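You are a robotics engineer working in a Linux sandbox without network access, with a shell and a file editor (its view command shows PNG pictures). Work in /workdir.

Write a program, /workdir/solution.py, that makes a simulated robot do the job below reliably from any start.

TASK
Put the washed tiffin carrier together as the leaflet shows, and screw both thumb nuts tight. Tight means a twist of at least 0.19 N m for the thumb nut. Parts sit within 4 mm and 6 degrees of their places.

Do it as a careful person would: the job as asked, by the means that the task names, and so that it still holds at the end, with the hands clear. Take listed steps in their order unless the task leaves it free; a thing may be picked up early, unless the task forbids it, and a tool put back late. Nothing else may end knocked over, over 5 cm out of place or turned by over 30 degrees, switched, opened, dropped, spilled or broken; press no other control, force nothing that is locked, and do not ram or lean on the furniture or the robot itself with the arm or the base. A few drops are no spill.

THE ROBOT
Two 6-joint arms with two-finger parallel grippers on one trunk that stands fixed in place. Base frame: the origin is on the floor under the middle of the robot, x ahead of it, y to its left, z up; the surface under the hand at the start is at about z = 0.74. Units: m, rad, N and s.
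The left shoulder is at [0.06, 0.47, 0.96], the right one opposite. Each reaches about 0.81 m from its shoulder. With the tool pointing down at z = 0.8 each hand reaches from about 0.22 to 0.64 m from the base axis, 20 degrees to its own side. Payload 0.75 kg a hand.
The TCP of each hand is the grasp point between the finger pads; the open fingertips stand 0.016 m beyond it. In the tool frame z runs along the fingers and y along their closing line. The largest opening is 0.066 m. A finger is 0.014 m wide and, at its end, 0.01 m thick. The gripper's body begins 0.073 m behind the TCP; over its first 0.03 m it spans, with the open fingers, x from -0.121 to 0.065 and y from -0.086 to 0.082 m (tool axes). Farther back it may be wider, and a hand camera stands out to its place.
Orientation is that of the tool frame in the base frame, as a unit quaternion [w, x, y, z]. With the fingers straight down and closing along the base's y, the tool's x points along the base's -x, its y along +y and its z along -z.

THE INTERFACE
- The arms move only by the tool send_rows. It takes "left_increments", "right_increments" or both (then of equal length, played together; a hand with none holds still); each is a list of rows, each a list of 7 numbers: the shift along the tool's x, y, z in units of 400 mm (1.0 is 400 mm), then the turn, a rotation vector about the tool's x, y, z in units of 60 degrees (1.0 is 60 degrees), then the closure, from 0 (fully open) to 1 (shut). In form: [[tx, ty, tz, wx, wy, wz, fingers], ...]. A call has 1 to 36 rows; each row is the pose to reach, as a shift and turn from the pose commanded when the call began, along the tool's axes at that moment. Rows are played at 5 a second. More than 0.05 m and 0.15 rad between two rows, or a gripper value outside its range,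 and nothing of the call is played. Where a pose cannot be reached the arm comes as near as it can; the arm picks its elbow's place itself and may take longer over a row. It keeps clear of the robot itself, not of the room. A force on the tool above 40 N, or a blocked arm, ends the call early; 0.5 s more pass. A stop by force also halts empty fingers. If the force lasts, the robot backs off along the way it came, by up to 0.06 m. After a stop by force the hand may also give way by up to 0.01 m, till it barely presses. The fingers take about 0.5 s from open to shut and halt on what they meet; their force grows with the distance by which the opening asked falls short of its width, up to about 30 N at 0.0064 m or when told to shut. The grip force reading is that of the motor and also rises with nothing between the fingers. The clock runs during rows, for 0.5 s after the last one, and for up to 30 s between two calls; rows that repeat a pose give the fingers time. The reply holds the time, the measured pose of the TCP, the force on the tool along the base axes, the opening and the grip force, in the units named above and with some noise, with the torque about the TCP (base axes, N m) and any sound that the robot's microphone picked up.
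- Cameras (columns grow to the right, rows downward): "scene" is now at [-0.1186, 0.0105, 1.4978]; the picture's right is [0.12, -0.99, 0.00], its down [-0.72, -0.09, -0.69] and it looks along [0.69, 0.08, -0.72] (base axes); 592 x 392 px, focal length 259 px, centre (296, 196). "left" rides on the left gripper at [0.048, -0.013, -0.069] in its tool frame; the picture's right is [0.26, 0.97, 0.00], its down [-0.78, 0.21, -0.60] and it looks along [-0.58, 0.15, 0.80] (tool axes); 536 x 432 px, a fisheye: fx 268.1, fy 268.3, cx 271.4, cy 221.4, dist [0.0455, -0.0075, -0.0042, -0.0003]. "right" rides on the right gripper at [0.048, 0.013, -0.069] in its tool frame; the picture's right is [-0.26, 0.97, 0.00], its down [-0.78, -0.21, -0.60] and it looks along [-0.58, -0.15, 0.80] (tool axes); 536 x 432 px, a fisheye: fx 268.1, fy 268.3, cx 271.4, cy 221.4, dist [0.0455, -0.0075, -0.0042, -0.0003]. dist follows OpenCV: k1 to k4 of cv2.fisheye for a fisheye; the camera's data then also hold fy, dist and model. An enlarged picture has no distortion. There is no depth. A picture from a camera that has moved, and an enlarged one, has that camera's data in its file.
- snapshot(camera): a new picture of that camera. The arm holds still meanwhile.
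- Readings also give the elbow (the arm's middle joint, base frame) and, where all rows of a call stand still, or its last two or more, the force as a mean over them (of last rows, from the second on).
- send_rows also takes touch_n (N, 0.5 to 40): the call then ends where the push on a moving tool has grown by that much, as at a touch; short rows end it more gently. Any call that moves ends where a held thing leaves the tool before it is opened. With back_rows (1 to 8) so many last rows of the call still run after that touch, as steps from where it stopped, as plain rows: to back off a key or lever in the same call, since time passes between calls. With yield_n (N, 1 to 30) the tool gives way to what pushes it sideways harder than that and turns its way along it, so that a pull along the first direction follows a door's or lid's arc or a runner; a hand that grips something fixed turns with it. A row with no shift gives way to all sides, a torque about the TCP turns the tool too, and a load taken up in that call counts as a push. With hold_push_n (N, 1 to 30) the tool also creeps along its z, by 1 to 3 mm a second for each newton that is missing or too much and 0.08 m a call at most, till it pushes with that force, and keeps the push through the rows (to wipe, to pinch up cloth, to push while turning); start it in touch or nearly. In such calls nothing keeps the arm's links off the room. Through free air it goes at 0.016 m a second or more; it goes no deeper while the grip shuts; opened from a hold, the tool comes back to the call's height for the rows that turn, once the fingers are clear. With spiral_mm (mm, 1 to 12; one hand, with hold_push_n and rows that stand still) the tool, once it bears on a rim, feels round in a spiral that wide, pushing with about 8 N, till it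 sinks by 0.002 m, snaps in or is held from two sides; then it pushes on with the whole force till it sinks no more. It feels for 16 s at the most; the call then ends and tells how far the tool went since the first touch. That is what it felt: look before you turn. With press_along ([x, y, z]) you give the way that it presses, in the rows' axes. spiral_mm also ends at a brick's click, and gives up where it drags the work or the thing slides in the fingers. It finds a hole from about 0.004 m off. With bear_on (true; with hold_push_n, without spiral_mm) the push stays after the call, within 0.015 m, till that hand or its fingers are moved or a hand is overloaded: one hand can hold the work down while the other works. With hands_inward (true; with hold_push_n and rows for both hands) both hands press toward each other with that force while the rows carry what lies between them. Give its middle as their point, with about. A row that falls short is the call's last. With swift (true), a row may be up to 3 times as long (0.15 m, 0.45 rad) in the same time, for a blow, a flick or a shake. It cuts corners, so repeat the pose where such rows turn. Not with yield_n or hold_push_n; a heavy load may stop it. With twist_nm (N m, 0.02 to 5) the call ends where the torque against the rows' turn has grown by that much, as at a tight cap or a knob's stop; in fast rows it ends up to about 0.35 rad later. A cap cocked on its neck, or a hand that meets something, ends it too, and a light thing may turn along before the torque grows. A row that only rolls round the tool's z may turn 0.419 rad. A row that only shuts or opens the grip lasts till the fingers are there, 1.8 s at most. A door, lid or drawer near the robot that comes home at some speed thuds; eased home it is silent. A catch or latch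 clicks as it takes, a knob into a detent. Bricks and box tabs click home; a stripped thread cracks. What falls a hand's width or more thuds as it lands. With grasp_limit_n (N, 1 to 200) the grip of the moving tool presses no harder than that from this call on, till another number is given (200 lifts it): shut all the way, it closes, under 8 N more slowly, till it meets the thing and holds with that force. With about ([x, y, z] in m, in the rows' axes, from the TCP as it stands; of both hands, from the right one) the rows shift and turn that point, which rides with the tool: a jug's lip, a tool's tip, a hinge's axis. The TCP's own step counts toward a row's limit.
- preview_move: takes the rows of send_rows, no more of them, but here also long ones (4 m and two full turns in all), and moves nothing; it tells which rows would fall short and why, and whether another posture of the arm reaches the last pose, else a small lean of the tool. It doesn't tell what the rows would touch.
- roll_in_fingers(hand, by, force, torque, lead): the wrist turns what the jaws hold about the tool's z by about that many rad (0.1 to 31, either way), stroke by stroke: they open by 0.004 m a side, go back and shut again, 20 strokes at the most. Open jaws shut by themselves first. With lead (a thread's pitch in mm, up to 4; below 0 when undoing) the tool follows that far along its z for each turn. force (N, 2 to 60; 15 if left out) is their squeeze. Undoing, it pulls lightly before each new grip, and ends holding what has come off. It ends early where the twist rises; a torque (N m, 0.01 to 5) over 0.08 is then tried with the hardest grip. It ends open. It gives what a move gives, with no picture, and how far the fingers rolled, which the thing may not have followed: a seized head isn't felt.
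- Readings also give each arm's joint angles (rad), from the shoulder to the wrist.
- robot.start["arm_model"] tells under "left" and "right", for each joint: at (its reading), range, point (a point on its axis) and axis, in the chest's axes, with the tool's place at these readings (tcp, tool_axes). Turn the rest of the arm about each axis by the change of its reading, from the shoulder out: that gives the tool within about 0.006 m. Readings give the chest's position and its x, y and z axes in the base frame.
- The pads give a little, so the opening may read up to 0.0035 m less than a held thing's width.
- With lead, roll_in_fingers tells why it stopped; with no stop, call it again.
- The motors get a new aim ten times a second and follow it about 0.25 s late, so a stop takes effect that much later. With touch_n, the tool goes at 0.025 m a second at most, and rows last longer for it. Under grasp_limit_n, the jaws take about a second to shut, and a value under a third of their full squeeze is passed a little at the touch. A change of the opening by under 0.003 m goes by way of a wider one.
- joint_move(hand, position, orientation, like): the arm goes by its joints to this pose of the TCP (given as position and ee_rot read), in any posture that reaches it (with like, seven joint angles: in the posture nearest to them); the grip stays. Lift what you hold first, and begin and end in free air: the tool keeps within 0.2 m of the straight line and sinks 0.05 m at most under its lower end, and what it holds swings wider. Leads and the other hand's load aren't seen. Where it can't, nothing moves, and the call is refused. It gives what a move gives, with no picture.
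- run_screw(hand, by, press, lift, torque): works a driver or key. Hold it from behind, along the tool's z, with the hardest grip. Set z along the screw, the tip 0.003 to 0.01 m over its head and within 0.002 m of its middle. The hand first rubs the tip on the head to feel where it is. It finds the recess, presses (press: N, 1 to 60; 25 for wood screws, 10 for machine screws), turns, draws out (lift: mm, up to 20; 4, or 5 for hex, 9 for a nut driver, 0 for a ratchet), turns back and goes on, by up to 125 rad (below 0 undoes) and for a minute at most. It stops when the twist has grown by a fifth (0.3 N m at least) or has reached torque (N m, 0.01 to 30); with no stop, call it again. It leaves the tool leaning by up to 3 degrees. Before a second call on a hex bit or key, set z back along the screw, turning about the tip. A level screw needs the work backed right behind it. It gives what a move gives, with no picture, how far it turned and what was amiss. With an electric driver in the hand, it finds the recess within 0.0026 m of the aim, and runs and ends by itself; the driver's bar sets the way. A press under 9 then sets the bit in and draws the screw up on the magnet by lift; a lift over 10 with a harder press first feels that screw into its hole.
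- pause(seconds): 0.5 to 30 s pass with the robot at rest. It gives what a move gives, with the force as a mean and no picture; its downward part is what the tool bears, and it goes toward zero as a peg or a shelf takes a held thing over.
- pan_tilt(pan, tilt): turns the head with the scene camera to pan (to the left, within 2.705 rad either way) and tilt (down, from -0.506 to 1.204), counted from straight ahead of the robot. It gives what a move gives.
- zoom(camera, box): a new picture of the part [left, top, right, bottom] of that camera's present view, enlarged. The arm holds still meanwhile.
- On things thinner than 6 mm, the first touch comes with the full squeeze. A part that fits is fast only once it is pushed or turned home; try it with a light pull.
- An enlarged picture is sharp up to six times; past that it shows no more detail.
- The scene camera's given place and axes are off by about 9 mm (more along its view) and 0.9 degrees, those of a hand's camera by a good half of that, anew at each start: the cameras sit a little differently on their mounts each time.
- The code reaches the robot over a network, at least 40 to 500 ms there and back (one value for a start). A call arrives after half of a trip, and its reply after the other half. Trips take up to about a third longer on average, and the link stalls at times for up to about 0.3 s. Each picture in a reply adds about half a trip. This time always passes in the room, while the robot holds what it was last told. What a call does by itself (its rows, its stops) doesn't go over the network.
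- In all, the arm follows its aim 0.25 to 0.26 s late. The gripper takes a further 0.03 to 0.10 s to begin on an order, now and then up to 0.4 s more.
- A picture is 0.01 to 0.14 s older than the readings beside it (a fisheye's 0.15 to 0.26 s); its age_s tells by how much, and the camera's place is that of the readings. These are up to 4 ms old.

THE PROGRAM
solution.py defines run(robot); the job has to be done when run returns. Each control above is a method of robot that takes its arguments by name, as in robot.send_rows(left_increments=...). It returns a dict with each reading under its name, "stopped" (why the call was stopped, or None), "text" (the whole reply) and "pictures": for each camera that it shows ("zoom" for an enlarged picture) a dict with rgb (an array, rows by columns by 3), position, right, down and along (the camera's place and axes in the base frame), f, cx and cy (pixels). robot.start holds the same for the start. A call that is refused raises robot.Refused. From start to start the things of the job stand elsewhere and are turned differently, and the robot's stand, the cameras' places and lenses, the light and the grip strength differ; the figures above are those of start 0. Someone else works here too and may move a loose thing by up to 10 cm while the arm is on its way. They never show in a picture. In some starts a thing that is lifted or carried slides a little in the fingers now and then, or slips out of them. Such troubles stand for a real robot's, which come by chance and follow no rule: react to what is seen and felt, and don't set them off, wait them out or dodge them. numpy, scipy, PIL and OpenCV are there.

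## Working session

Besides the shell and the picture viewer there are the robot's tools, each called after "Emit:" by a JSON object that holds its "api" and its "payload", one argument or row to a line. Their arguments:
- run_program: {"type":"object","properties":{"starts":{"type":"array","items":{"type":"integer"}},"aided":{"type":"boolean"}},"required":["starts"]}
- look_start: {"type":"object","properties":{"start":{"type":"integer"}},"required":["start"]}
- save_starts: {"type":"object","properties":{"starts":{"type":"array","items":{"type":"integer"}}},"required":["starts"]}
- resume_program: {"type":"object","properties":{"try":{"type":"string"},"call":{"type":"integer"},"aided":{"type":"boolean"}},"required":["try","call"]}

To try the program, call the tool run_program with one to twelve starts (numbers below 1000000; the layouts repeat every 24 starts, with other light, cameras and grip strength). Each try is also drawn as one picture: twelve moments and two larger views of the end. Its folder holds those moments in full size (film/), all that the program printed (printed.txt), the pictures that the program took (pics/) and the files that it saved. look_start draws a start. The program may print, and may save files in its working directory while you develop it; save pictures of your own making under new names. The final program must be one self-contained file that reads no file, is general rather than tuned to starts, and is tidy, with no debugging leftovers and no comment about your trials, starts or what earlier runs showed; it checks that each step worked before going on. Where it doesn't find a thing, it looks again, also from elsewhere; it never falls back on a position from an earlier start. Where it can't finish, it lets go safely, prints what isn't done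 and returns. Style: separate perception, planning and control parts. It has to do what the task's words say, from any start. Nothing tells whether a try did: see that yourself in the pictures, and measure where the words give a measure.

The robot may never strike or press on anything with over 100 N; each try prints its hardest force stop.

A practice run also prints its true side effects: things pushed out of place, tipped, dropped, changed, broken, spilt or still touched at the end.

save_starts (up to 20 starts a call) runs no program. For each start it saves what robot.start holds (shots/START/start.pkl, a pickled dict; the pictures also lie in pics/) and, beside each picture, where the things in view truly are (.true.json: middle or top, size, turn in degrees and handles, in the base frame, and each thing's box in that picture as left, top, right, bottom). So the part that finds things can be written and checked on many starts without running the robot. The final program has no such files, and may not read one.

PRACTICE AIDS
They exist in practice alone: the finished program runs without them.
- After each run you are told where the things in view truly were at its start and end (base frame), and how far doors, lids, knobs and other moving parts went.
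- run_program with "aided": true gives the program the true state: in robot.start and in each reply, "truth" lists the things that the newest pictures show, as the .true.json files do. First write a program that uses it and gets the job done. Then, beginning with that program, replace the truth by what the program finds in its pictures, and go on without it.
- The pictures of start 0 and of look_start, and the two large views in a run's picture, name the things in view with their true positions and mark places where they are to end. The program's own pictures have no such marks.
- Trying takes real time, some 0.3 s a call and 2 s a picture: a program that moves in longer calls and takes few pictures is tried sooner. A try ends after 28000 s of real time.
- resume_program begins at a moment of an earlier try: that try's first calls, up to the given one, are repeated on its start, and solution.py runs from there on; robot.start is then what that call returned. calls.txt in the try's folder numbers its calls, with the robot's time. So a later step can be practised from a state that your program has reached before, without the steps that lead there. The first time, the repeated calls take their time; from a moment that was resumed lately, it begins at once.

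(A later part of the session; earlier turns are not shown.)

```bash
cd /workdir/dev; cat p2_vision.py
```

```text
from p1_geometry import *  #DEV
from functools import cached_property, lru_cache
from scipy.spatial import ConvexHull

# ======================================================================================
# Perception 1: edge models of rigid things, fitted to any number of pictures at once.
# ======================================================================================

CONTOUR = 2


class Shape:
    """The edges that a thing shows and the solids with which it hides things, in its own frame.

    An edge sample has a point, a tangent, a direction to one of its sides, a weight, and a
    shade: +1 if the picture gets brighter toward that side, -1 if darker, 0 if either may be,
    and CONTOUR for a dark thing's edge that shows only where the background lies on that side.
    """

    def __init__(self, spacing=1.0 * MM, mesh=7 * MM):
        self.spacing, self.mesh = spacing, mesh
        self.samples = np.zeros((0, 11))
        self.limbs, self.walls, self.discs, self.hulls = [], [], [], []
        self.facets = np.zeros((0, 3, 3))

    @staticmethod
    def _rows(points, tangents, sides, shade, weight):
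        n = len(points)
        return np.c_[points, np.broadcast_to(tangents, (n, 3)), np.broadcast_to(sides, (n, 3)),
                     np.full(n, shade), np.full(n, weight)]

    def _line(self, a, b, side, shade, weight):
        a, b = np.asarray(a, float), np.asarray(b, float)
        n = max(2, int(norm(b - a) / self.spacing))
        return self._rows(a + np.outer((np.arange(n) + 0.5) / n, b - a), unit(b - a), side, shade, weight)

    def line(self, a, b, side=EZ, shade=0, weight=1.0):
        self.samples = np.r_[self.samples, self._line(a, b, side, shade, weight)]

    def path(self, corners, weight=1.0):
        for a, b in zip(corners, corners[1:]):
            self.line(a, b, weight=weight)

    def circle(self, centre, radius, shade=0, weight=1.0, arc=(0, 2 * np.pi), side=None):
        n = max(16, int(radius * (arc[1] - arc[0]) / self.spacing))
        angle = arc[0] + (np.arange(n) + 0.5) / n * (arc[1] - arc[0])
        out = np.c_[np.cos(angle), np.sin(angle), np.zeros(n)]
        rows = self._rows(centre + radius * out, cross(EZ, out), out if side is None else side, shade, weight)
        self.samples = np.r_[self.samples, rows]

    def limb(self, a, b, radius, shade=0, weight=1.0):
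        """The two outlines of a round bar, which depend on where it is seen from."""
        self.limbs.append((np.asarray(a, float), np.asarray(b, float), radius, shade, weight))

    def cylinder(self, centre, radius, low, high, lid=True):
        self.walls.append((np.asarray(centre, float), radius, low, high))
        self.discs += [(np.asarray(centre, float), radius, z) for z in ((low, high) if lid else (low,))]

    def hull(self, corners):
        hull = ConvexHull(corners)
        self.hulls.append(np.unique(hull.equations.round(7), axis=0))
        self.facets = np.r_[self.facets, hull.points[hull.simplices]]

    def box(self, low, high):
        self.hull([(x, y, z) for x in (low[0], high[0]) for y in (low[1], high[1]) for z in (low[2], high[2])])

    @cached_property
    def skin(self):
        """Points spread over the surfaces of the solids."""
        points = []
        for facet in self.facets:
            n = int(np.ptp(facet, axis=0).max() / self.mesh) + 1
            u, v = np.mgrid[:n + 1, :n + 1].reshape(2, -1)
            points.append((np.c_[u, v, n - u - v][u + v <= n] / n) @ facet)
        steps = lambda low, high: np.linspace(low, high, int((high - low) / self.mesh) + 2)
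        rings = [(centre, radius, z) for centre, radius, low, high in self.walls for z in steps(low, high)]
        rings += [(centre, r, z) for centre, radius, z in self.discs for r in steps(0, radius)[::2]]
        for centre, radius, z in rings:
            angle = np.linspace(0, 2 * np.pi, int(2 * np.pi * radius / self.mesh) + 4)
            points.append(np.c_[centre + radius * np.c_[np.cos(angle), np.sin(angle)], np.full(len(angle), z)])
        points = np.concatenate(points)
        return points[np.unique(np.round(points / (0.6 * self.mesh)), axis=0, return_index=True)[1]]

    @cached_property
    def corners(self):
        return np.unique(self.facets.reshape(-1, 3), axis=0)

    @cached_property
    def radius(self):
        return float(np.linalg.norm(self.skin, axis=1).max())

    def distance(self, points):
        """How far the nearest of the points stays outside the solids; never more than the true distance."""
        gaps = [(points @ planes[:, :3].T + planes[:, 3]).max(1) for planes in self.hulls]
        gaps += [np.maximum(np.linalg.norm(points[:, :2] - centre, axis=1) - radius,
                            np.maximum(low - points[:, 2], points[:, 2] - high))
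                 for centre, radius, low, high in self.walls]
        return float(np.min(gaps, initial=np.inf))

    def edges(self, eye):
        rows = [self.samples]
        for a, b, radius, shade, weight in self.limbs:
            axis = unit(b - a)
            toward = eye - a - axis * ((eye - a) @ axis)
            sine = min(radius / norm(toward), 0.99)
            for sign in (1, -1):
                out = unit(toward) * sine + sign * cross(axis, unit(toward)) * np.sqrt(1 - sine ** 2)
                rows.append(self._line(a + radius * out, b + radius * out, out, shade, weight))
        return np.concatenate(rows)

    def hides(self, eye, points):
        """Which of the points lie behind a solid as seen from the eye."""
        ray = points - eye
        end = 1 - 0.8 * MM / np.linalg.norm(ray, axis=1)
        hidden = np.zeros(len(points), bool)
        with np.errstate(divide="ignore", invalid="ignore"):
            for centre, radius, low, high in self.walls:
                start = eye[:2] - centre
                a, b = (ray[:, :2] ** 2).sum(1), ray[:, :2] @ start
                root = np.sqrt(b * b - a * (start @ start - radius ** 2))
                for t in ((-b - root) / a, (-b + root) / a):
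                    z = eye[2] + t * ray[:, 2]
                    hidden |= (t > 0) & (t < end) & (z > low) & (z < high)
            for centre, radius, z in self.discs:
                t = (z - eye[2]) / ray[:, 2]
                spot = eye[:2] - centre + t[:, None] * ray[:, :2]
                hidden |= (t > 0) & (t < end) & ((spot ** 2).sum(1) < radius ** 2)
            for planes in self.hulls:
                slope = ray @ planes[:, :3].T
                t = -(planes[:, :3] @ eye + planes[:, 3]) / slope
                enter = np.where(slope < 0, t, 0).max(1).clip(0)
                leave = np.where(slope >= 0, t, 1).min(1)
                hidden |= enter < np.minimum(leave, end)
        return hidden


class Node:
    """Something with a pose to be estimated: a camera, or a thing with a shape."""

    def __init__(self, place, shape=None):
        self.pose, self.shape = place, shape


class Rider:
    """A shape that moves with a node."""

    def __init__(self, carrier, offset, shape):
        self.carrier, self.offset, self.shape = carrier, offset, shape

    @property
    def pose(self):
        return self.carrier.pose @ self.offset


def hidden_by(screens, eye, points):
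    """Which of the points lie behind any of the screens as seen from the eye."""
    hidden = np.zeros(len(points), bool)
    for screen in screens if len(points) else ():
        back = inverse(screen.pose)
        hidden |= screen.shape.hides(apply(back, eye), apply(back, points))
    return hidden


class View:
    """One picture with its lens, and the node that stands for its camera. A whole picture bears its camera's name."""

    def __init__(self, picture, camera=None, name=None):
        self.rgb, self.name = np.asarray(picture["rgb"]), name
        self.given = pose(picture["position"], orthonormal(np.c_[picture["right"], picture["down"], picture["along"]]))
        self.camera = camera or Node(self.given)
        self.focal = np.array([picture["f"], picture.get("fy", picture["f"])])
        self.centre = np.array([picture["cx"], picture["cy"]]) - 0.5
        self.fisheye = np.asarray(picture["dist"], float) if picture.get("model") == "fisheye" else None
        self.size = np.array(self.rgb.shape[1::-1])
        self.image = cv2.GaussianBlur(self.rgb.astype(np.float32), (0, 0), 0.7)
        self.screens = []       # what hides things in this picture alone
        self._maps = {}

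    @property
    def eye(self):
        return self.camera.pose[:3, 3]

    def pixels(self, local):
        """Picture places of points that are given in the camera's frame."""
        if self.fisheye is None:
            return self.centre + self.focal * local[..., :2] / np.maximum(local[..., 2:], 1e-4)
        radius = np.linalg.norm(local[..., :2], axis=-1, keepdims=True) + 1e-9
        angle = np.minimum(np.arctan2(radius, local[..., 2:]), 1.4)
        bent = angle * np.polyval(np.r_[self.fisheye[::-1], 1], angle ** 2)
        return self.centre + self.focal * local[..., :2] * bent / radius

    def project(self, points):
        return self.pixels(apply(inverse(self.camera.pose), points))

    def rays(self, pixels):
        flat = (np.asarray(pixels, float) - self.centre) / self.focal
        if self.fisheye is not None:
            bent = np.linalg.norm(flat, axis=-1, keepdims=True) + 1e-9
            angle = bent
            for _ in range(6):
                angle = bent / np.polyval(np.r_[self.fisheye[::-1], 1], angle ** 2)
            flat = flat / bent * np.tan(np.minimum(angle, 1.5))
        return unit(np.concatenate([flat, np.ones(flat.shape[:-1] + (1,))], -1)) @ self.camera.pose[:3, :3].T

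    def on_level(self, pixels, height):
        rays = self.rays(pixels)
        return self.eye + rays * ((height - self.eye[2]) / np.minimum(rays[..., 2:], -1e-3))

    def contains(self, pixels, margin=3):
        inside = ((pixels > margin) & (pixels < self.size - 1 - margin)).all(-1)
        if self.fisheye is not None:
            inside &= np.linalg.norm((pixels - self.centre) / self.focal, axis=-1) < 1.08
        return inside

    def scale(self, point):
        """Pixels per metre at that point."""
        return self.focal[0] / norm(point - self.eye)

    def colours(self, pixels):
        grid = np.asarray(pixels, np.float32)
        flat = grid.reshape(-1, grid.shape[-2], 2)
        found = cv2.remap(self.image, flat, None, cv2.INTER_LINEAR, borderMode=cv2.BORDER_REPLICATE)
        return found.reshape(grid.shape[:-1] + (3,))

    def edge_maps(self, slack):
        """How well each pixel bears out an edge within slack pixels: [shade known, direction, row, column]."""
        slack = int(round(slack))
        if slack not in self._maps:
            smooth = cv2.GaussianBlur(self.image, (0, 0), 0.7)
            gx, gy = (cv2.Sobel(smooth, cv2.CV_32F, *order) / 8 for order in ((1, 0), (0, 1)))
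            xx, xy, yy = (gx * gx).sum(2), (gx * gy).sum(2), (gy * gy).sum(2)
            gx, gy, total = gx.sum(2), gy.sum(2), xx + yy + 1e-3
            strength = 255 * total / (total + EDGE_FLOOR ** 2)
            disc = cv2.getStructuringElement(cv2.MORPH_ELLIPSE, (2 * slack + 1,) * 2)
            widened = lambda m: cv2.GaussianBlur(cv2.dilate(m, disc), (0, 0), 0.5 + 0.5 * slack)
            maps = np.zeros((2, DIRECTIONS) + total.shape, np.uint8)
            for k in range(DIRECTIONS // 2):
                c, s = (np.float32(v) for v in heading(2 * np.pi * k / DIRECTIONS)[:2])
                along = (strength * ((c * c * xx + 2 * c * s * xy + s * s * yy) / total) ** 8).astype(np.uint8)
                rising = c * gx + s * gy > 0
                maps[0, k] = maps[0, k + DIRECTIONS // 2] = widened(along)
                maps[1, k], maps[1, k + DIRECTIONS // 2] = widened(along * rising), widened(along * ~rising)
            maps[:, :, [0, -1]] = maps[:, :, :, [0, -1]] = UNSEEN
            self._maps = {slack: maps}
        return self._maps[slack]

    def window(self, pixels, margin):
        """The corners of the part of the picture that holds the pixels."""
        return np.clip([pixels.min(0) - margin, pixels.max(0) + margin], 0, self.size).astype(int)

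    def busy(self, point, radius, slack):
        """Whether edges that run crosswise to each other show near the point."""
        (left, top), (right, bottom) = self.window(self.project(point[None]), radius * self.scale(point))
        strongest = self.edge_maps(slack)[0, :, top:bottom, left:right].max((1, 2), initial=0)
        return np.minimum(strongest, np.roll(strongest, DIRECTIONS // 4)).max() > 2 * UNSEEN

    def blank(self, thing, slack):
        """Takes what the thing covers out of the edge maps."""
        (left, top), (right, bottom) = self.window(self.project(apply(thing.pose, thing.shape.skin)), 12)
        if right - left < 2 or bottom - top < 2:
            return
        probes = np.mgrid[top:bottom:2, left:right:2][::-1].transpose(1, 2, 0)
        far = self.eye + 3 * self.rays(probes).reshape(-1, 3)
        covered = hidden_by([thing], self.eye, far).reshape(probes.shape[:2]).astype(np.uint8)
        covered = cv2.dilate(cv2.resize(covered, (right - left, bottom - top)), np.ones((2 * slack + 5,) * 2))
        self.edge_maps(slack)[:, :, top:bottom, left:right][:, :, covered > 0] = UNSEEN


EDGE_FLOOR = 5.0        # colour change per pixel at which an edge counts by half
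DIRECTIONS = 24
INDEPENDENT = 60        # samples of one outline beyond this many tell little that is new
UNSEEN = 50             # what a place counts in the edge maps, out of 255, where it cannot be seen


class Outline:
    """The edge samples of one thing that one view should show, and the picture's edges near them."""

    def __init__(self, view, thing, screens, gap=3.0, margin=3):
        self.view, self.thing = view, thing
        rows = thing.shape.edges(apply(inverse(thing.pose), view.eye))
        pixels = view.project(apply(thing.pose, rows[:, :3]))
        travelled = np.cumsum(np.r_[0, np.linalg.norm(np.diff(pixels, axis=0), axis=1).clip(0, gap)])
        rows = rows[view.contains(pixels, margin) & (np.diff(np.floor(travelled / gap + 1e-6), prepend=-1) > 0)]
        world = apply(thing.pose, rows[:, :3])
        hidden = hidden_by({thing, *screens, *(view.screens if margin > 0 else ())}, view.eye, world)
        contour = rows[:, 9] == CONTOUR
        if contour.any():
            eye = apply(inverse(thing.pose), view.eye)
            hidden[contour] |= thing.shape.hides(eye, 2 * (rows[contour, :3] + 0.5 * MM * rows[contour, 6:9]) - eye)
        self.rows = rows[~hidden]
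        self.weight = self.rows[:, 10]
        self.pixels, self.normals, self.shade = self.seen_at(inverse(view.camera.pose) @ thing.pose)

    def __len__(self):
        return len(self.rows)

    def seen_at(self, relative):
        """Pixels, edge normals and expected shading for one or many poses of the thing in the camera's frame."""
        turn = np.swapaxes(relative[..., :3, :3], -1, -2)
        points = self.rows[:, :3] @ turn + relative[..., None, :3, 3]
        pixels = self.view.pixels(points)
        along, aside = (self.view.pixels(points + 1e-4 * self.rows[:, k:k + 3] @ turn) - pixels for k in (3, 6))
        normals = unit(along[..., ::-1] * [1, -1])
        return pixels, normals, self.rows[:, 9] * np.sign((aside * normals).sum(-1))

    def _cells(self, pixels, normals, shade):
        """Where the samples are to be looked up in the flattened edge maps."""
        angle = np.arctan2(normals[..., 1], normals[..., 0]) + np.pi * (shade < 0)
        layer = np.round(angle / (2 * np.pi) * DIRECTIONS).astype(int) % DIRECTIONS + DIRECTIONS * (shade != 0)
        u, v = np.moveaxis(np.round(pixels).astype(int), -1, 0)
        return (layer * self.view.size[1] + v) * self.view.size[0] + u

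    def _agreement(self, cells, slack):
        share = self.weight / (255 * self.weight.sum() + 1e-9)
        return self.view.edge_maps(slack).take(cells, mode="clip") @ share.astype(np.float32)

    def scores(self, relatives, slack):
        """The share of the outline that the picture bears out, for each of the poses."""
        scores = []
        for chunk in np.array_split(relatives, 1 + len(relatives) * len(self) // 100000):
            pixels, normals, shade = self.seen_at(chunk)
            scores.append(self._agreement(self._cells(pixels.clip(0, self.view.size - 1), normals, shade), slack))
        return np.concatenate(scores)

    def slid(self, shifts, slack):
        """The same for shifts of the whole outline across the picture."""
        shifts = np.round(shifts).astype(int) @ (1, self.view.size[0])
        return self._agreement(self._cells(self.pixels, self.normals, self.shade) + shifts[:, None], slack)

    def search(self, reach):
        """Notes the edges that cross each sample's normal within reach pixels."""
        steps = np.arange(-np.ceil(reach) - 2, np.ceil(reach) + 2.1, 0.5)
        across = self.pixels[:, None] + steps[:, None] * self.normals[:, None]
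        aside = self.normals[:, None, ::-1] * [1, -1]
        profile = sum(self.view.colours(across + k * aside) for k in (-1.2, 0, 1.2)) / 3
        change = profile[:, 2:] - profile[:, :-2]
        slope = np.linalg.norm(change, axis=2)
        left, middle, right = slope[:, :-2], slope[:, 1:-1], slope[:, 2:]
        peak = (middle >= left) & (middle > right) & (change[:, 1:-1].sum(2) * self.shade[:, None] >= 0)
        self.offsets = steps[2:-2] + 0.25 * (left - right) / np.minimum(left - 2 * middle + right, -1e-6) * peak
        best = (middle * peak).max(1, keepdims=True)
        self.strength = peak * middle ** 2 / (middle ** 2 + EDGE_FLOOR ** 2 + 0.1 * best ** 2)

    def pulls(self, blur):
        """Per sample: the way to the likeliest edge in pixels, the belief in it, and its change with the point."""
        back = inverse(self.view.camera.pose)
        world = apply(self.thing.pose, self.rows[:, :3])
        local = apply(back, world)
        pixels = self.view.pixels(local)
        gap = self.offsets - ((pixels - self.pixels) * self.normals).sum(1)[:, None]
        likely = self.strength * np.exp(-0.5 * (gap / blur) ** 2)
        total = likely.sum(1)
        gradient = np.stack([((self.view.pixels(local + 1e-5 * axis) - pixels) * self.normals).sum(1) / 1e-5
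                             for axis in back[:3, :3].T], 1)
        return (likely * gap).sum(1) / (total + 1e-9), total / (total + 0.15), gradient, world

    def support(self, blur=1.2):
        """The share of the outline that has an edge of the picture right on it."""
        if not len(self):
            return 0.0
        self.search(3 * blur)
        return float(self.pulls(blur)[1] @ self.weight / self.weight.sum())


def spread(shift, turn):
    """The stiffness of a belief that a pose is right within these deviations (per axis or for all)."""
    return np.diag(1 / np.r_[np.broadcast_to(shift, 3), np.broadcast_to(turn, 3)] ** 2)


def adjust(views, things, beliefs, screens=(), reaches=(8, 4, 2), before=None):
    """Moves the nodes in beliefs, {node: stiffness}, till the things' edges lie on those of the pictures.

    The beliefs are about the present poses, or about those given in before, where a Rider ties
    a node to another one. Returns each node's covariance.
    """
    slots = {node: slice(6 * i, 6 * i + 6) for i, node in enumerate(beliefs)}
    before = {node: (before or {}).get(node, node.pose) for node in beliefs}
    for reach in reaches:
        outlines = [Outline(view, thing, [*things, *screens]) for view in views for thing in things
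                    if thing in slots or view.camera in slots]
        outlines = [outline for outline in outlines if len(outline)]
        for outline in outlines:
            outline.search(reach * 1.5)
        for blur in np.maximum(reach * np.array([0.6, 0.5, 0.4, 0.33, 0.33]), 0.8):
            normal, pull = np.zeros((6 * len(slots),) * 2), np.zeros(6 * len(slots))
            for node, slot in slots.items():
                expected, rows = before[node], np.eye(len(pull))[slot]
                if isinstance(expected, Rider):
                    rows[:, slots[expected.carrier]] = -lever(node.pose[:3, 3] - expected.carrier.pose[:3, 3])
                    expected = expected.pose
                normal += rows.T @ beliefs[node] @ rows
                pull += rows.T @ beliefs[node] @ difference(expected, node.pose)
            for outline in outlines:
                gap, belief, gradient, world = outline.pulls(blur)
                jacobian = np.zeros((len(gap), len(pull)))
                for node, sign in ((outline.thing, 1), (outline.view.camera, -1)):
                    if node in slots:
                        jacobian[:, slots[node]] = sign * np.c_[gradient, cross(world - node.pose[:3, 3], gradient)]
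                noise = blur ** 2 + (0.4 * MM) ** 2 * (gradient ** 2).sum(1)
                weight = outline.weight * belief
                weighted = jacobian.T * (weight / noise / (1 + weight.sum() / INDEPENDENT))
                normal += weighted @ jacobian
                pull += weighted @ gap
            step = np.linalg.solve(normal, pull)
            for node, slot in slots.items():
                node.pose = nudged(node.pose, step[slot])
    covariance = np.linalg.inv(normal)
    return {node: covariance[slot, slot] for node, slot in slots.items()}


def grid(*axes):
    """All steps that combine the given values along the six axes of a nudge."""
    return np.stack(np.meshgrid(*[np.atleast_1d(a).astype(float) for a in axes], indexing="ij"), -1).reshape(-1, 6)


def span(half, step):
    return np.arange(-int(half / step), int(half / step) + 1) * step


def best_step(views, things, node, steps, slack, screens=(), penalty=0.0):
    """Moves the node, a thing or a camera, by the step that fits the pictures best; returns that score."""
    places = nudged(node.pose, steps)
    total, weight = np.zeros(len(steps)), 1e-9
    for view in views:
        for thing in things:
            outline = Outline(view, thing, [*things, *screens], gap=max(6.0, 2.5 * slack))
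            if len(outline):
                relative = (inverse(view.camera.pose) @ places if thing is node else inverse(places) @ thing.pose)
                total += outline.scores(relative, slack) * outline.weight.sum()
                weight += outline.weight.sum()
    best = np.argmax(total / weight - penalty)
    node.pose = places[best]
    return float(total[best] / weight)


def likeliest_step(views, things, node, covariance, screens=()):
    """Moves the node to the best of many poses drawn from its belief, first coarsely and then finely."""
    start, root = node.pose, np.linalg.cholesky(covariance)
    draws = np.r_[np.zeros((1, 6)), np.random.default_rng(0).normal(size=(1200, 6))] @ root.T
    for width, slack in ((1.4, 6), (0.4, 3)):
        off = np.linalg.solve(root, (difference(node.pose, start) + width * draws).T)
        best_step(views, things, node, width * draws, slack, screens, penalty=0.002 * (off ** 2).sum(0))
```

```bash
cd /workdir/dev; cat p4_linkage.py p5_arm.py
```

```text
from p1_geometry import *  #DEV

# ======================================================================================
# The arm's kinematics, for any number of postures at once.
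# ======================================================================================

JOINTS = [0, 1, 3, 4, 5, 6]       # the readings list one more joint, which is fixed


def turns(axis, angles):
    """Rotations about the x, y or z axis (0, 1 or 2)."""
    result, i, j = np.zeros(np.shape(angles) + (3, 3)), NEXT[axis], LAST[axis]
    result[..., axis, axis] = 1
    result[..., i, i] = result[..., j, j] = np.cos(angles)
    result[..., j, i] = np.sin(angles)
    result[..., i, j] = -result[..., j, i]
    return result


class Linkage:
    """Waist, shoulder, elbow and a spherical wrist. Angles about upright axes count counter-clockwise."""

    def __init__(self, model, chest):
        points, at = np.array(model["point"])[JOINTS], np.array(model["at"])[JOINTS]
        self.sense = np.ones(6)
        self.sense[[0, 3, 5]] = np.sign(model["axis"][0][2])
        self.range = np.sort(np.array(model["range"])[JOINTS] * self.sense[:, None], 1)
        self.shoulder = points[1] + chest
        upper = points[2] - points[1]
        self.upper, self.fore, self.hand = norm(upper), norm(points[4] - points[2]), norm(model["tcp"] - points[4])
        self.crook = np.arctan2(upper @ heading(at[0] * self.sense[0]), upper[2]) - at[1]

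    def chain(self, q):
        """Elbow, wrist, tool pose and the six joint axes."""
        q = np.asarray(q, float)
        waist = turns(2, q[..., 0])
        fore = waist @ turns(1, q[..., 1] + q[..., 2])
        rolled = fore @ turns(2, q[..., 3])
        hand = rolled @ turns(1, q[..., 4]) @ turns(2, q[..., 5])
        elbow = self.shoulder + self.upper * (waist @ turns(1, q[..., 1] + self.crook))[..., 2]
        wrist = elbow + self.fore * fore[..., 2]
        axes = np.stack([waist[..., 2], waist[..., 1], waist[..., 1], fore[..., 2], rolled[..., 1], hand[..., 2]], -2)
        return elbow, wrist, pose(wrist + self.hand * hand[..., 2], hand), axes

    def tool(self, q):
        return self.chain(q)[2]

    def _motions(self, q, points):
        """How each of the points moves per radian of each joint: [..., point, joint, axis]."""
        elbow, wrist, _, axes = self.chain(q)
        shoulder = np.broadcast_to(self.shoulder, elbow.shape)
        pivots = np.stack([shoulder, shoulder, elbow, wrist, wrist, wrist], -2)
        return cross(axes[..., None, :, :], points[..., None, :] - pivots[..., None, :, :]), axes

    def jacobian(self, q):
        """The nudge of the tool per radian of each joint, one column a joint."""
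        motions, axes = self._motions(q, self.tool(q)[..., None, :3, 3])
        return np.swapaxes(np.concatenate([motions[..., 0, :, :], axes], -1), -1, -2)

    def weight(self, q, load=0.0):
        """The torque in each joint that holds up the arm and a load (kg) at the tool."""
        elbow, wrist, tool, _ = self.chain(q)
        centres = np.stack([0.3 * self.shoulder + 0.7 * elbow, 0.45 * elbow + 0.55 * wrist,
                            tool[..., :3, :] @ (-0.02, 0, -0.115, 1), tool[..., :3, 3]], -2)
        masses = np.array([0.8, 0.75, 0.7, load])[:, None] * (np.arange(6) < np.array([2, 3, 6, 6])[:, None])
        return 9.81 * (self._motions(q, centres)[0][..., 2] * masses).sum(-2)

    def joints(self, tool):
        """The elbow-up posture that reaches the pose, or comes nearest to it."""
        wrist = tool[..., :3, 3] - self.hand * tool[..., :3, 2] - self.shoulder
        distance = np.linalg.norm(wrist, axis=-1)
        bend = np.arccos(((distance ** 2 - self.upper ** 2 - self.fore ** 2) / (2 * self.upper * self.fore)).clip(-1, 1))
        lean = np.arccos(wrist[..., 2] / distance) - np.arctan2(self.fore * np.sin(bend), self.upper + self.fore * np.cos(bend))
        waist = np.arctan2(wrist[..., 1], wrist[..., 0])
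        rest = np.swapaxes(turns(2, waist) @ turns(1, lean + bend), -1, -2) @ tool[..., :3, :3]
        return np.stack([waist, lean - self.crook, bend + self.crook, np.arctan2(rest[..., 1, 2], rest[..., 0, 2]),
                         np.arccos(rest[..., 2, 2].clip(-1, 1)), np.arctan2(rest[..., 2, 1], -rest[..., 2, 0])], -1)

    def room(self, q):
        """How far a posture is from the joints' limits, the stretched elbow and the straight wrist, in rad."""
        low, high = self.range.T.copy()
        low[[2, 3, 4]], high[3] = (self.crook + 0.25, -1.9, 0.1), 1.9
        return np.minimum(q - low, high - q).min(-1)
from p3_parts import *  #DEV
from p4_linkage import *  #DEV

# ======================================================================================
# Control 1: one arm. It learns from its camera where its tool truly is, and leads its
# soft joints by as much as weight and friction hold them back.
# ======================================================================================


class Trouble(Exception):
    """A step did not work out."""


class Link:
    """The robot's controls, with the newest readings."""

    def __init__(self, robot):
        self.robot, self.readings = robot, dict(robot.start)

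    def call(self, control, **arguments):
        try:
            reply = getattr(self.robot, control)(**arguments)
        except self.robot.Refused as refusal:
            raise Trouble(f"{control} was refused: {refusal}")
        self.readings.update(reply)
        self.calls = getattr(self, 'calls', 0) + 1  #DEV
        return reply


class ReadingError:
    """The nudge from the tool's read pose to its true one, as a Gaussian process over the postures."""

    DEVIATIONS = np.r_[[1.2 * DEG] * 3, [2.5 * DEG] * 3,           # offsets of the joints
                       0.15 * DEG, 0.15 * DEG, 1.5 * DEG,          # their give under weight, per N m
                       0.01, 0.01, 0.004, 0.2 * DEG, 0.2 * DEG, DEG,   # offset of the scene camera's frame
                       [MM] * 3, [0.3 * DEG] * 3]                  # error left in the hand camera's mount
    LOCAL = np.diag(np.r_[[1.2 * MM] * 3, [0.3 * DEG] * 3] ** 2)

    def __init__(self, linkage):
        self.linkage = linkage
        self.postures, self.rows, self.errors, self.noises = [], [], [], []
        self.load = 0.0
        self.weights = np.zeros(len(self.DEVIATIONS))

    def features(self, q):
        jacobian, tool = self.linkage.jacobian(q), self.linkage.tool(q)
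        rigid = np.tile(np.eye(6), q.shape[:-1] + (1, 1))
        rigid[..., :3, 3:] = np.swapaxes(cross(np.eye(3), tool[..., None, :3, 3]), -1, -2)
        own = np.zeros_like(rigid)
        own[..., :3, :3] = own[..., 3:, 3:] = tool[..., :3, :3]
        give = (jacobian * self.linkage.weight(q, self.load)[..., None, :])[..., [1, 2, 4]]
        return np.concatenate([jacobian, give, rigid, own], -1) * self.DEVIATIONS

    def _local(self, postures):
        return np.kron(np.exp(-np.linalg.norm(postures[:, None] - self.postures, axis=-1) / 0.6), self.LOCAL)

    def learn(self, q, error, noise):
        self.postures.append(q), self.rows.extend(self.features(q)), self.errors.extend(error), self.noises.append(noise)
        rows = np.array(self.rows)
        self._inverse = np.linalg.inv(rows @ rows.T + self._local(np.array(self.postures)) + block_diag(*self.noises))
        self._pulls = self._inverse @ self.errors
        self.weights = rows.T @ self._pulls

    def at(self, q):
        """The expected nudge for each of the postures."""
        nudge = self.features(q) @ self.weights
        if self.postures:
            apart = np.linalg.norm(q[..., None, :] - np.array(self.postures), axis=-1)
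            nudge += np.exp(-apart / 0.6) @ self._pulls.reshape(-1, 6) @ self.LOCAL
        return nudge

    def covariance(self, q):
        rows = self.features(q)
        prior = rows @ rows.T + self.LOCAL
        if not self.postures:
            return prior
        between = rows @ np.array(self.rows).T + self._local(q[None])
        return prior - between @ self._inverse @ between.T


class Arm:
    SAG = np.array([0, 2.9, 3.0, 11, 10, 0]) * 1e-3                # rad per N m of weight
    FRICTION = np.array([5.2, 3.0, 3.0, 2.5, 2.2, 4.8]) * 1e-3     # rad
    LOAD_FRICTION = np.array([0, 1.4, 1.6, 2.5, 0, 0]) * 1e-3      # rad per N m of weight

    def __init__(self, link, name):
        self.link, self.name, self.side = link, name, 1 if name == "left" else -1
        self.linkage = Linkage(link.readings["arm_model"][name], link.readings["chest position"])
        self.error = ReadingError(self.linkage)
        self.given_mount = self.mount = inverse(self.reading) @ View(link.readings["pictures"][name]).given
        self.command, self.closure = None, 0.0      # the command is None while it is not known
        self.held, self.in_hand = None, None

    @property
    def reading(self):
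        w, x, y, z = self.link.readings[self.name + "_ee_rot"]
        return pose(self.link.readings[self.name + "_position"], Rotation.from_quat([x, y, z, w]).as_matrix())

    @property
    def opening(self):
        return max(0.0, self.link.readings[self.name + "_gripper_width"])

    @property
    def twist(self):
        """The torque that works against a roll of the tool, with the wrist's own friction."""
        return -float(self.reading[:3, 2] @ self.link.readings[self.name + "_wrist_torque"])

    @property
    def joints(self):
        return self.linkage.joints(self.reading)

    @property
    def pose(self):
        return self.pose_at(self.joints)

    def pose_at(self, q):
        """Where the tool truly is at these joint readings."""
        return nudged(self.linkage.tool(q), self.error.at(q))

    def joints_for(self, goal):
        """The joint readings at which the tool truly is at the goal."""
        q = self.linkage.joints(goal)
        for _ in range(2):
            q = self.linkage.joints(nudged(goal, -self.error.at(q)))
        return q

    def hand(self, opening=None):
        return hand_shape(round((self.opening if opening is None else opening) / MM), self.side)

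    def solids(self, q=None, opening=None):
        """The hand, the forearm and the upper arm in the present posture, or in any number of others."""
        q = np.atleast_2d(self.joints if q is None else q)
        elbow, wrist, _, axes = self.linkage.chain(q)
        links = [pose(elbow, axes_from(axes[:, 1], unit(end - elbow))) for end in (wrist, self.linkage.shoulder)]
        return [Node(place, self.hand(opening)) for place in self.pose_at(q)] + [Node(place, LINK) for place in np.concatenate(links)]

    def fix_command(self):
        """Makes the commanded pose known exactly, by commanding outright the one that holds the arm where it is."""
        q = self.joints
        self.command = self.linkage.tool(q + self.SAG * self.linkage.weight(q, self.error.load))
        x, y, z, w = Rotation.from_matrix(self.command[:3, :3]).as_quat().tolist()
        self.link.call("joint_move", hand=self.name, position=self.command[:3, 3].tolist(), orientation=[w, x, y, z],
                       like=list(self.link.readings[self.name + "_joint angles"]))

    def play(self, commands, closures=None, **options):
        """Sends the poses as rows, with the present closure unless one is given for each."""
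        closures = np.full(len(commands), self.closure) if closures is None else np.array(closures, float)
        for chunk in np.array_split(np.arange(len(commands)), 1 + (len(commands) - 1) // 36):
            relative = inverse(self.command) @ commands[chunk]
            rows = np.c_[relative[:, :3, 3] / 0.4, rotvec(relative) / (60 * DEG), closures[chunk]]
            reply = self.link.call("send_rows", **{self.name + "_increments": rows.tolist()}, **options)
            self.command, self.closure = commands[chunk[-1]], closures[chunk[-1]]
            if self.held:
                self.held.pose = self.pose @ self.in_hand
            if reply["stopped"]:
                self.command = None
                raise Trouble(f"the {self.name} arm was stopped: {reply['stopped']}")

    def follow(self, path, speed=0.16, **options):
        """Runs from the present posture through the postures of the path, and eases in at its end."""
        path = np.r_[self.joints[None], path]
        path = resampled(path, np.abs(np.diff(path, axis=0)).max(1) / 0.02)
        tools = self.linkage.tool(path)
        steps = difference(tools[1:], tools[:-1])
        lengths = np.maximum(np.linalg.norm(steps[:, :3], axis=1) / (0.2 * speed), np.linalg.norm(steps[:, 3:], axis=1) / 0.11)
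        rows = resampled(path, lengths, ease=True)[1:]
        moves = np.diff(np.r_[path[:1], rows], axis=0)
        sliding = np.sign(moves) * (np.abs(rows - path[0]).max(0) > 0.0008)
        rows, sliding = np.r_[rows, rows[-1:], rows[-1:]], np.r_[sliding, sliding[-1:], np.zeros((1, 6))]
        weight = self.linkage.weight(rows, self.error.load)
        leads = self.SAG * weight + sliding * (self.FRICTION + self.LOAD_FRICTION * np.abs(weight))
        self.play(self.linkage.tool(rows + leads), **options)

    def straight(self, start, goal):
        """The postures along a straight line between two poses."""
        step = difference(goal, start)
        count = int(max(norm(step[:3]) / 0.01, norm(step[3:]) / 0.1)) + 1
        return self.joints_for(nudged(start, np.outer(np.arange(1, count + 1) / count, step)))

    def move(self, *goals, speed=0.06):
        path = np.concatenate([self.straight(*leg) for leg in zip((self.pose,) + goals, goals)])
        if self.linkage.room(path).min() < 0:
            raise Trouble(f"the {self.name} arm cannot reach that far")
        self.follow(path, speed)

    def grip(self, opening, **options):
        self.closure = float(np.clip(1 - opening / WIDEST, 0, 1))
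        self.play(np.array([self.command] * 2), **options)

    def hold(self, part):
        """Notes that the hand now carries the part, or nothing."""
        self.error.load = part.kind.mass if part else 0.0
        self.held, self.in_hand = part, part and inverse(self.pose) @ part.pose


def resampled(path, lengths, ease=False):
    """Points along a path whose legs have these lengths, at most one unit apart."""
    along = np.r_[0, np.cumsum(lengths + 1e-9)]
    if ease:
        count = int(along[-1]) + 4
        pace = np.minimum(1, np.minimum(0.45 * np.arange(1, count + 1), 0.3 * np.arange(count, 0, -1) - 0.15))
        marks = np.r_[0, np.cumsum(pace)] / pace.sum() * along[-1]
    else:
        marks = np.union1d(along, np.arange(along[-1]))
    return np.stack([np.interp(marks, along, values) for values in path.T], 1)
```

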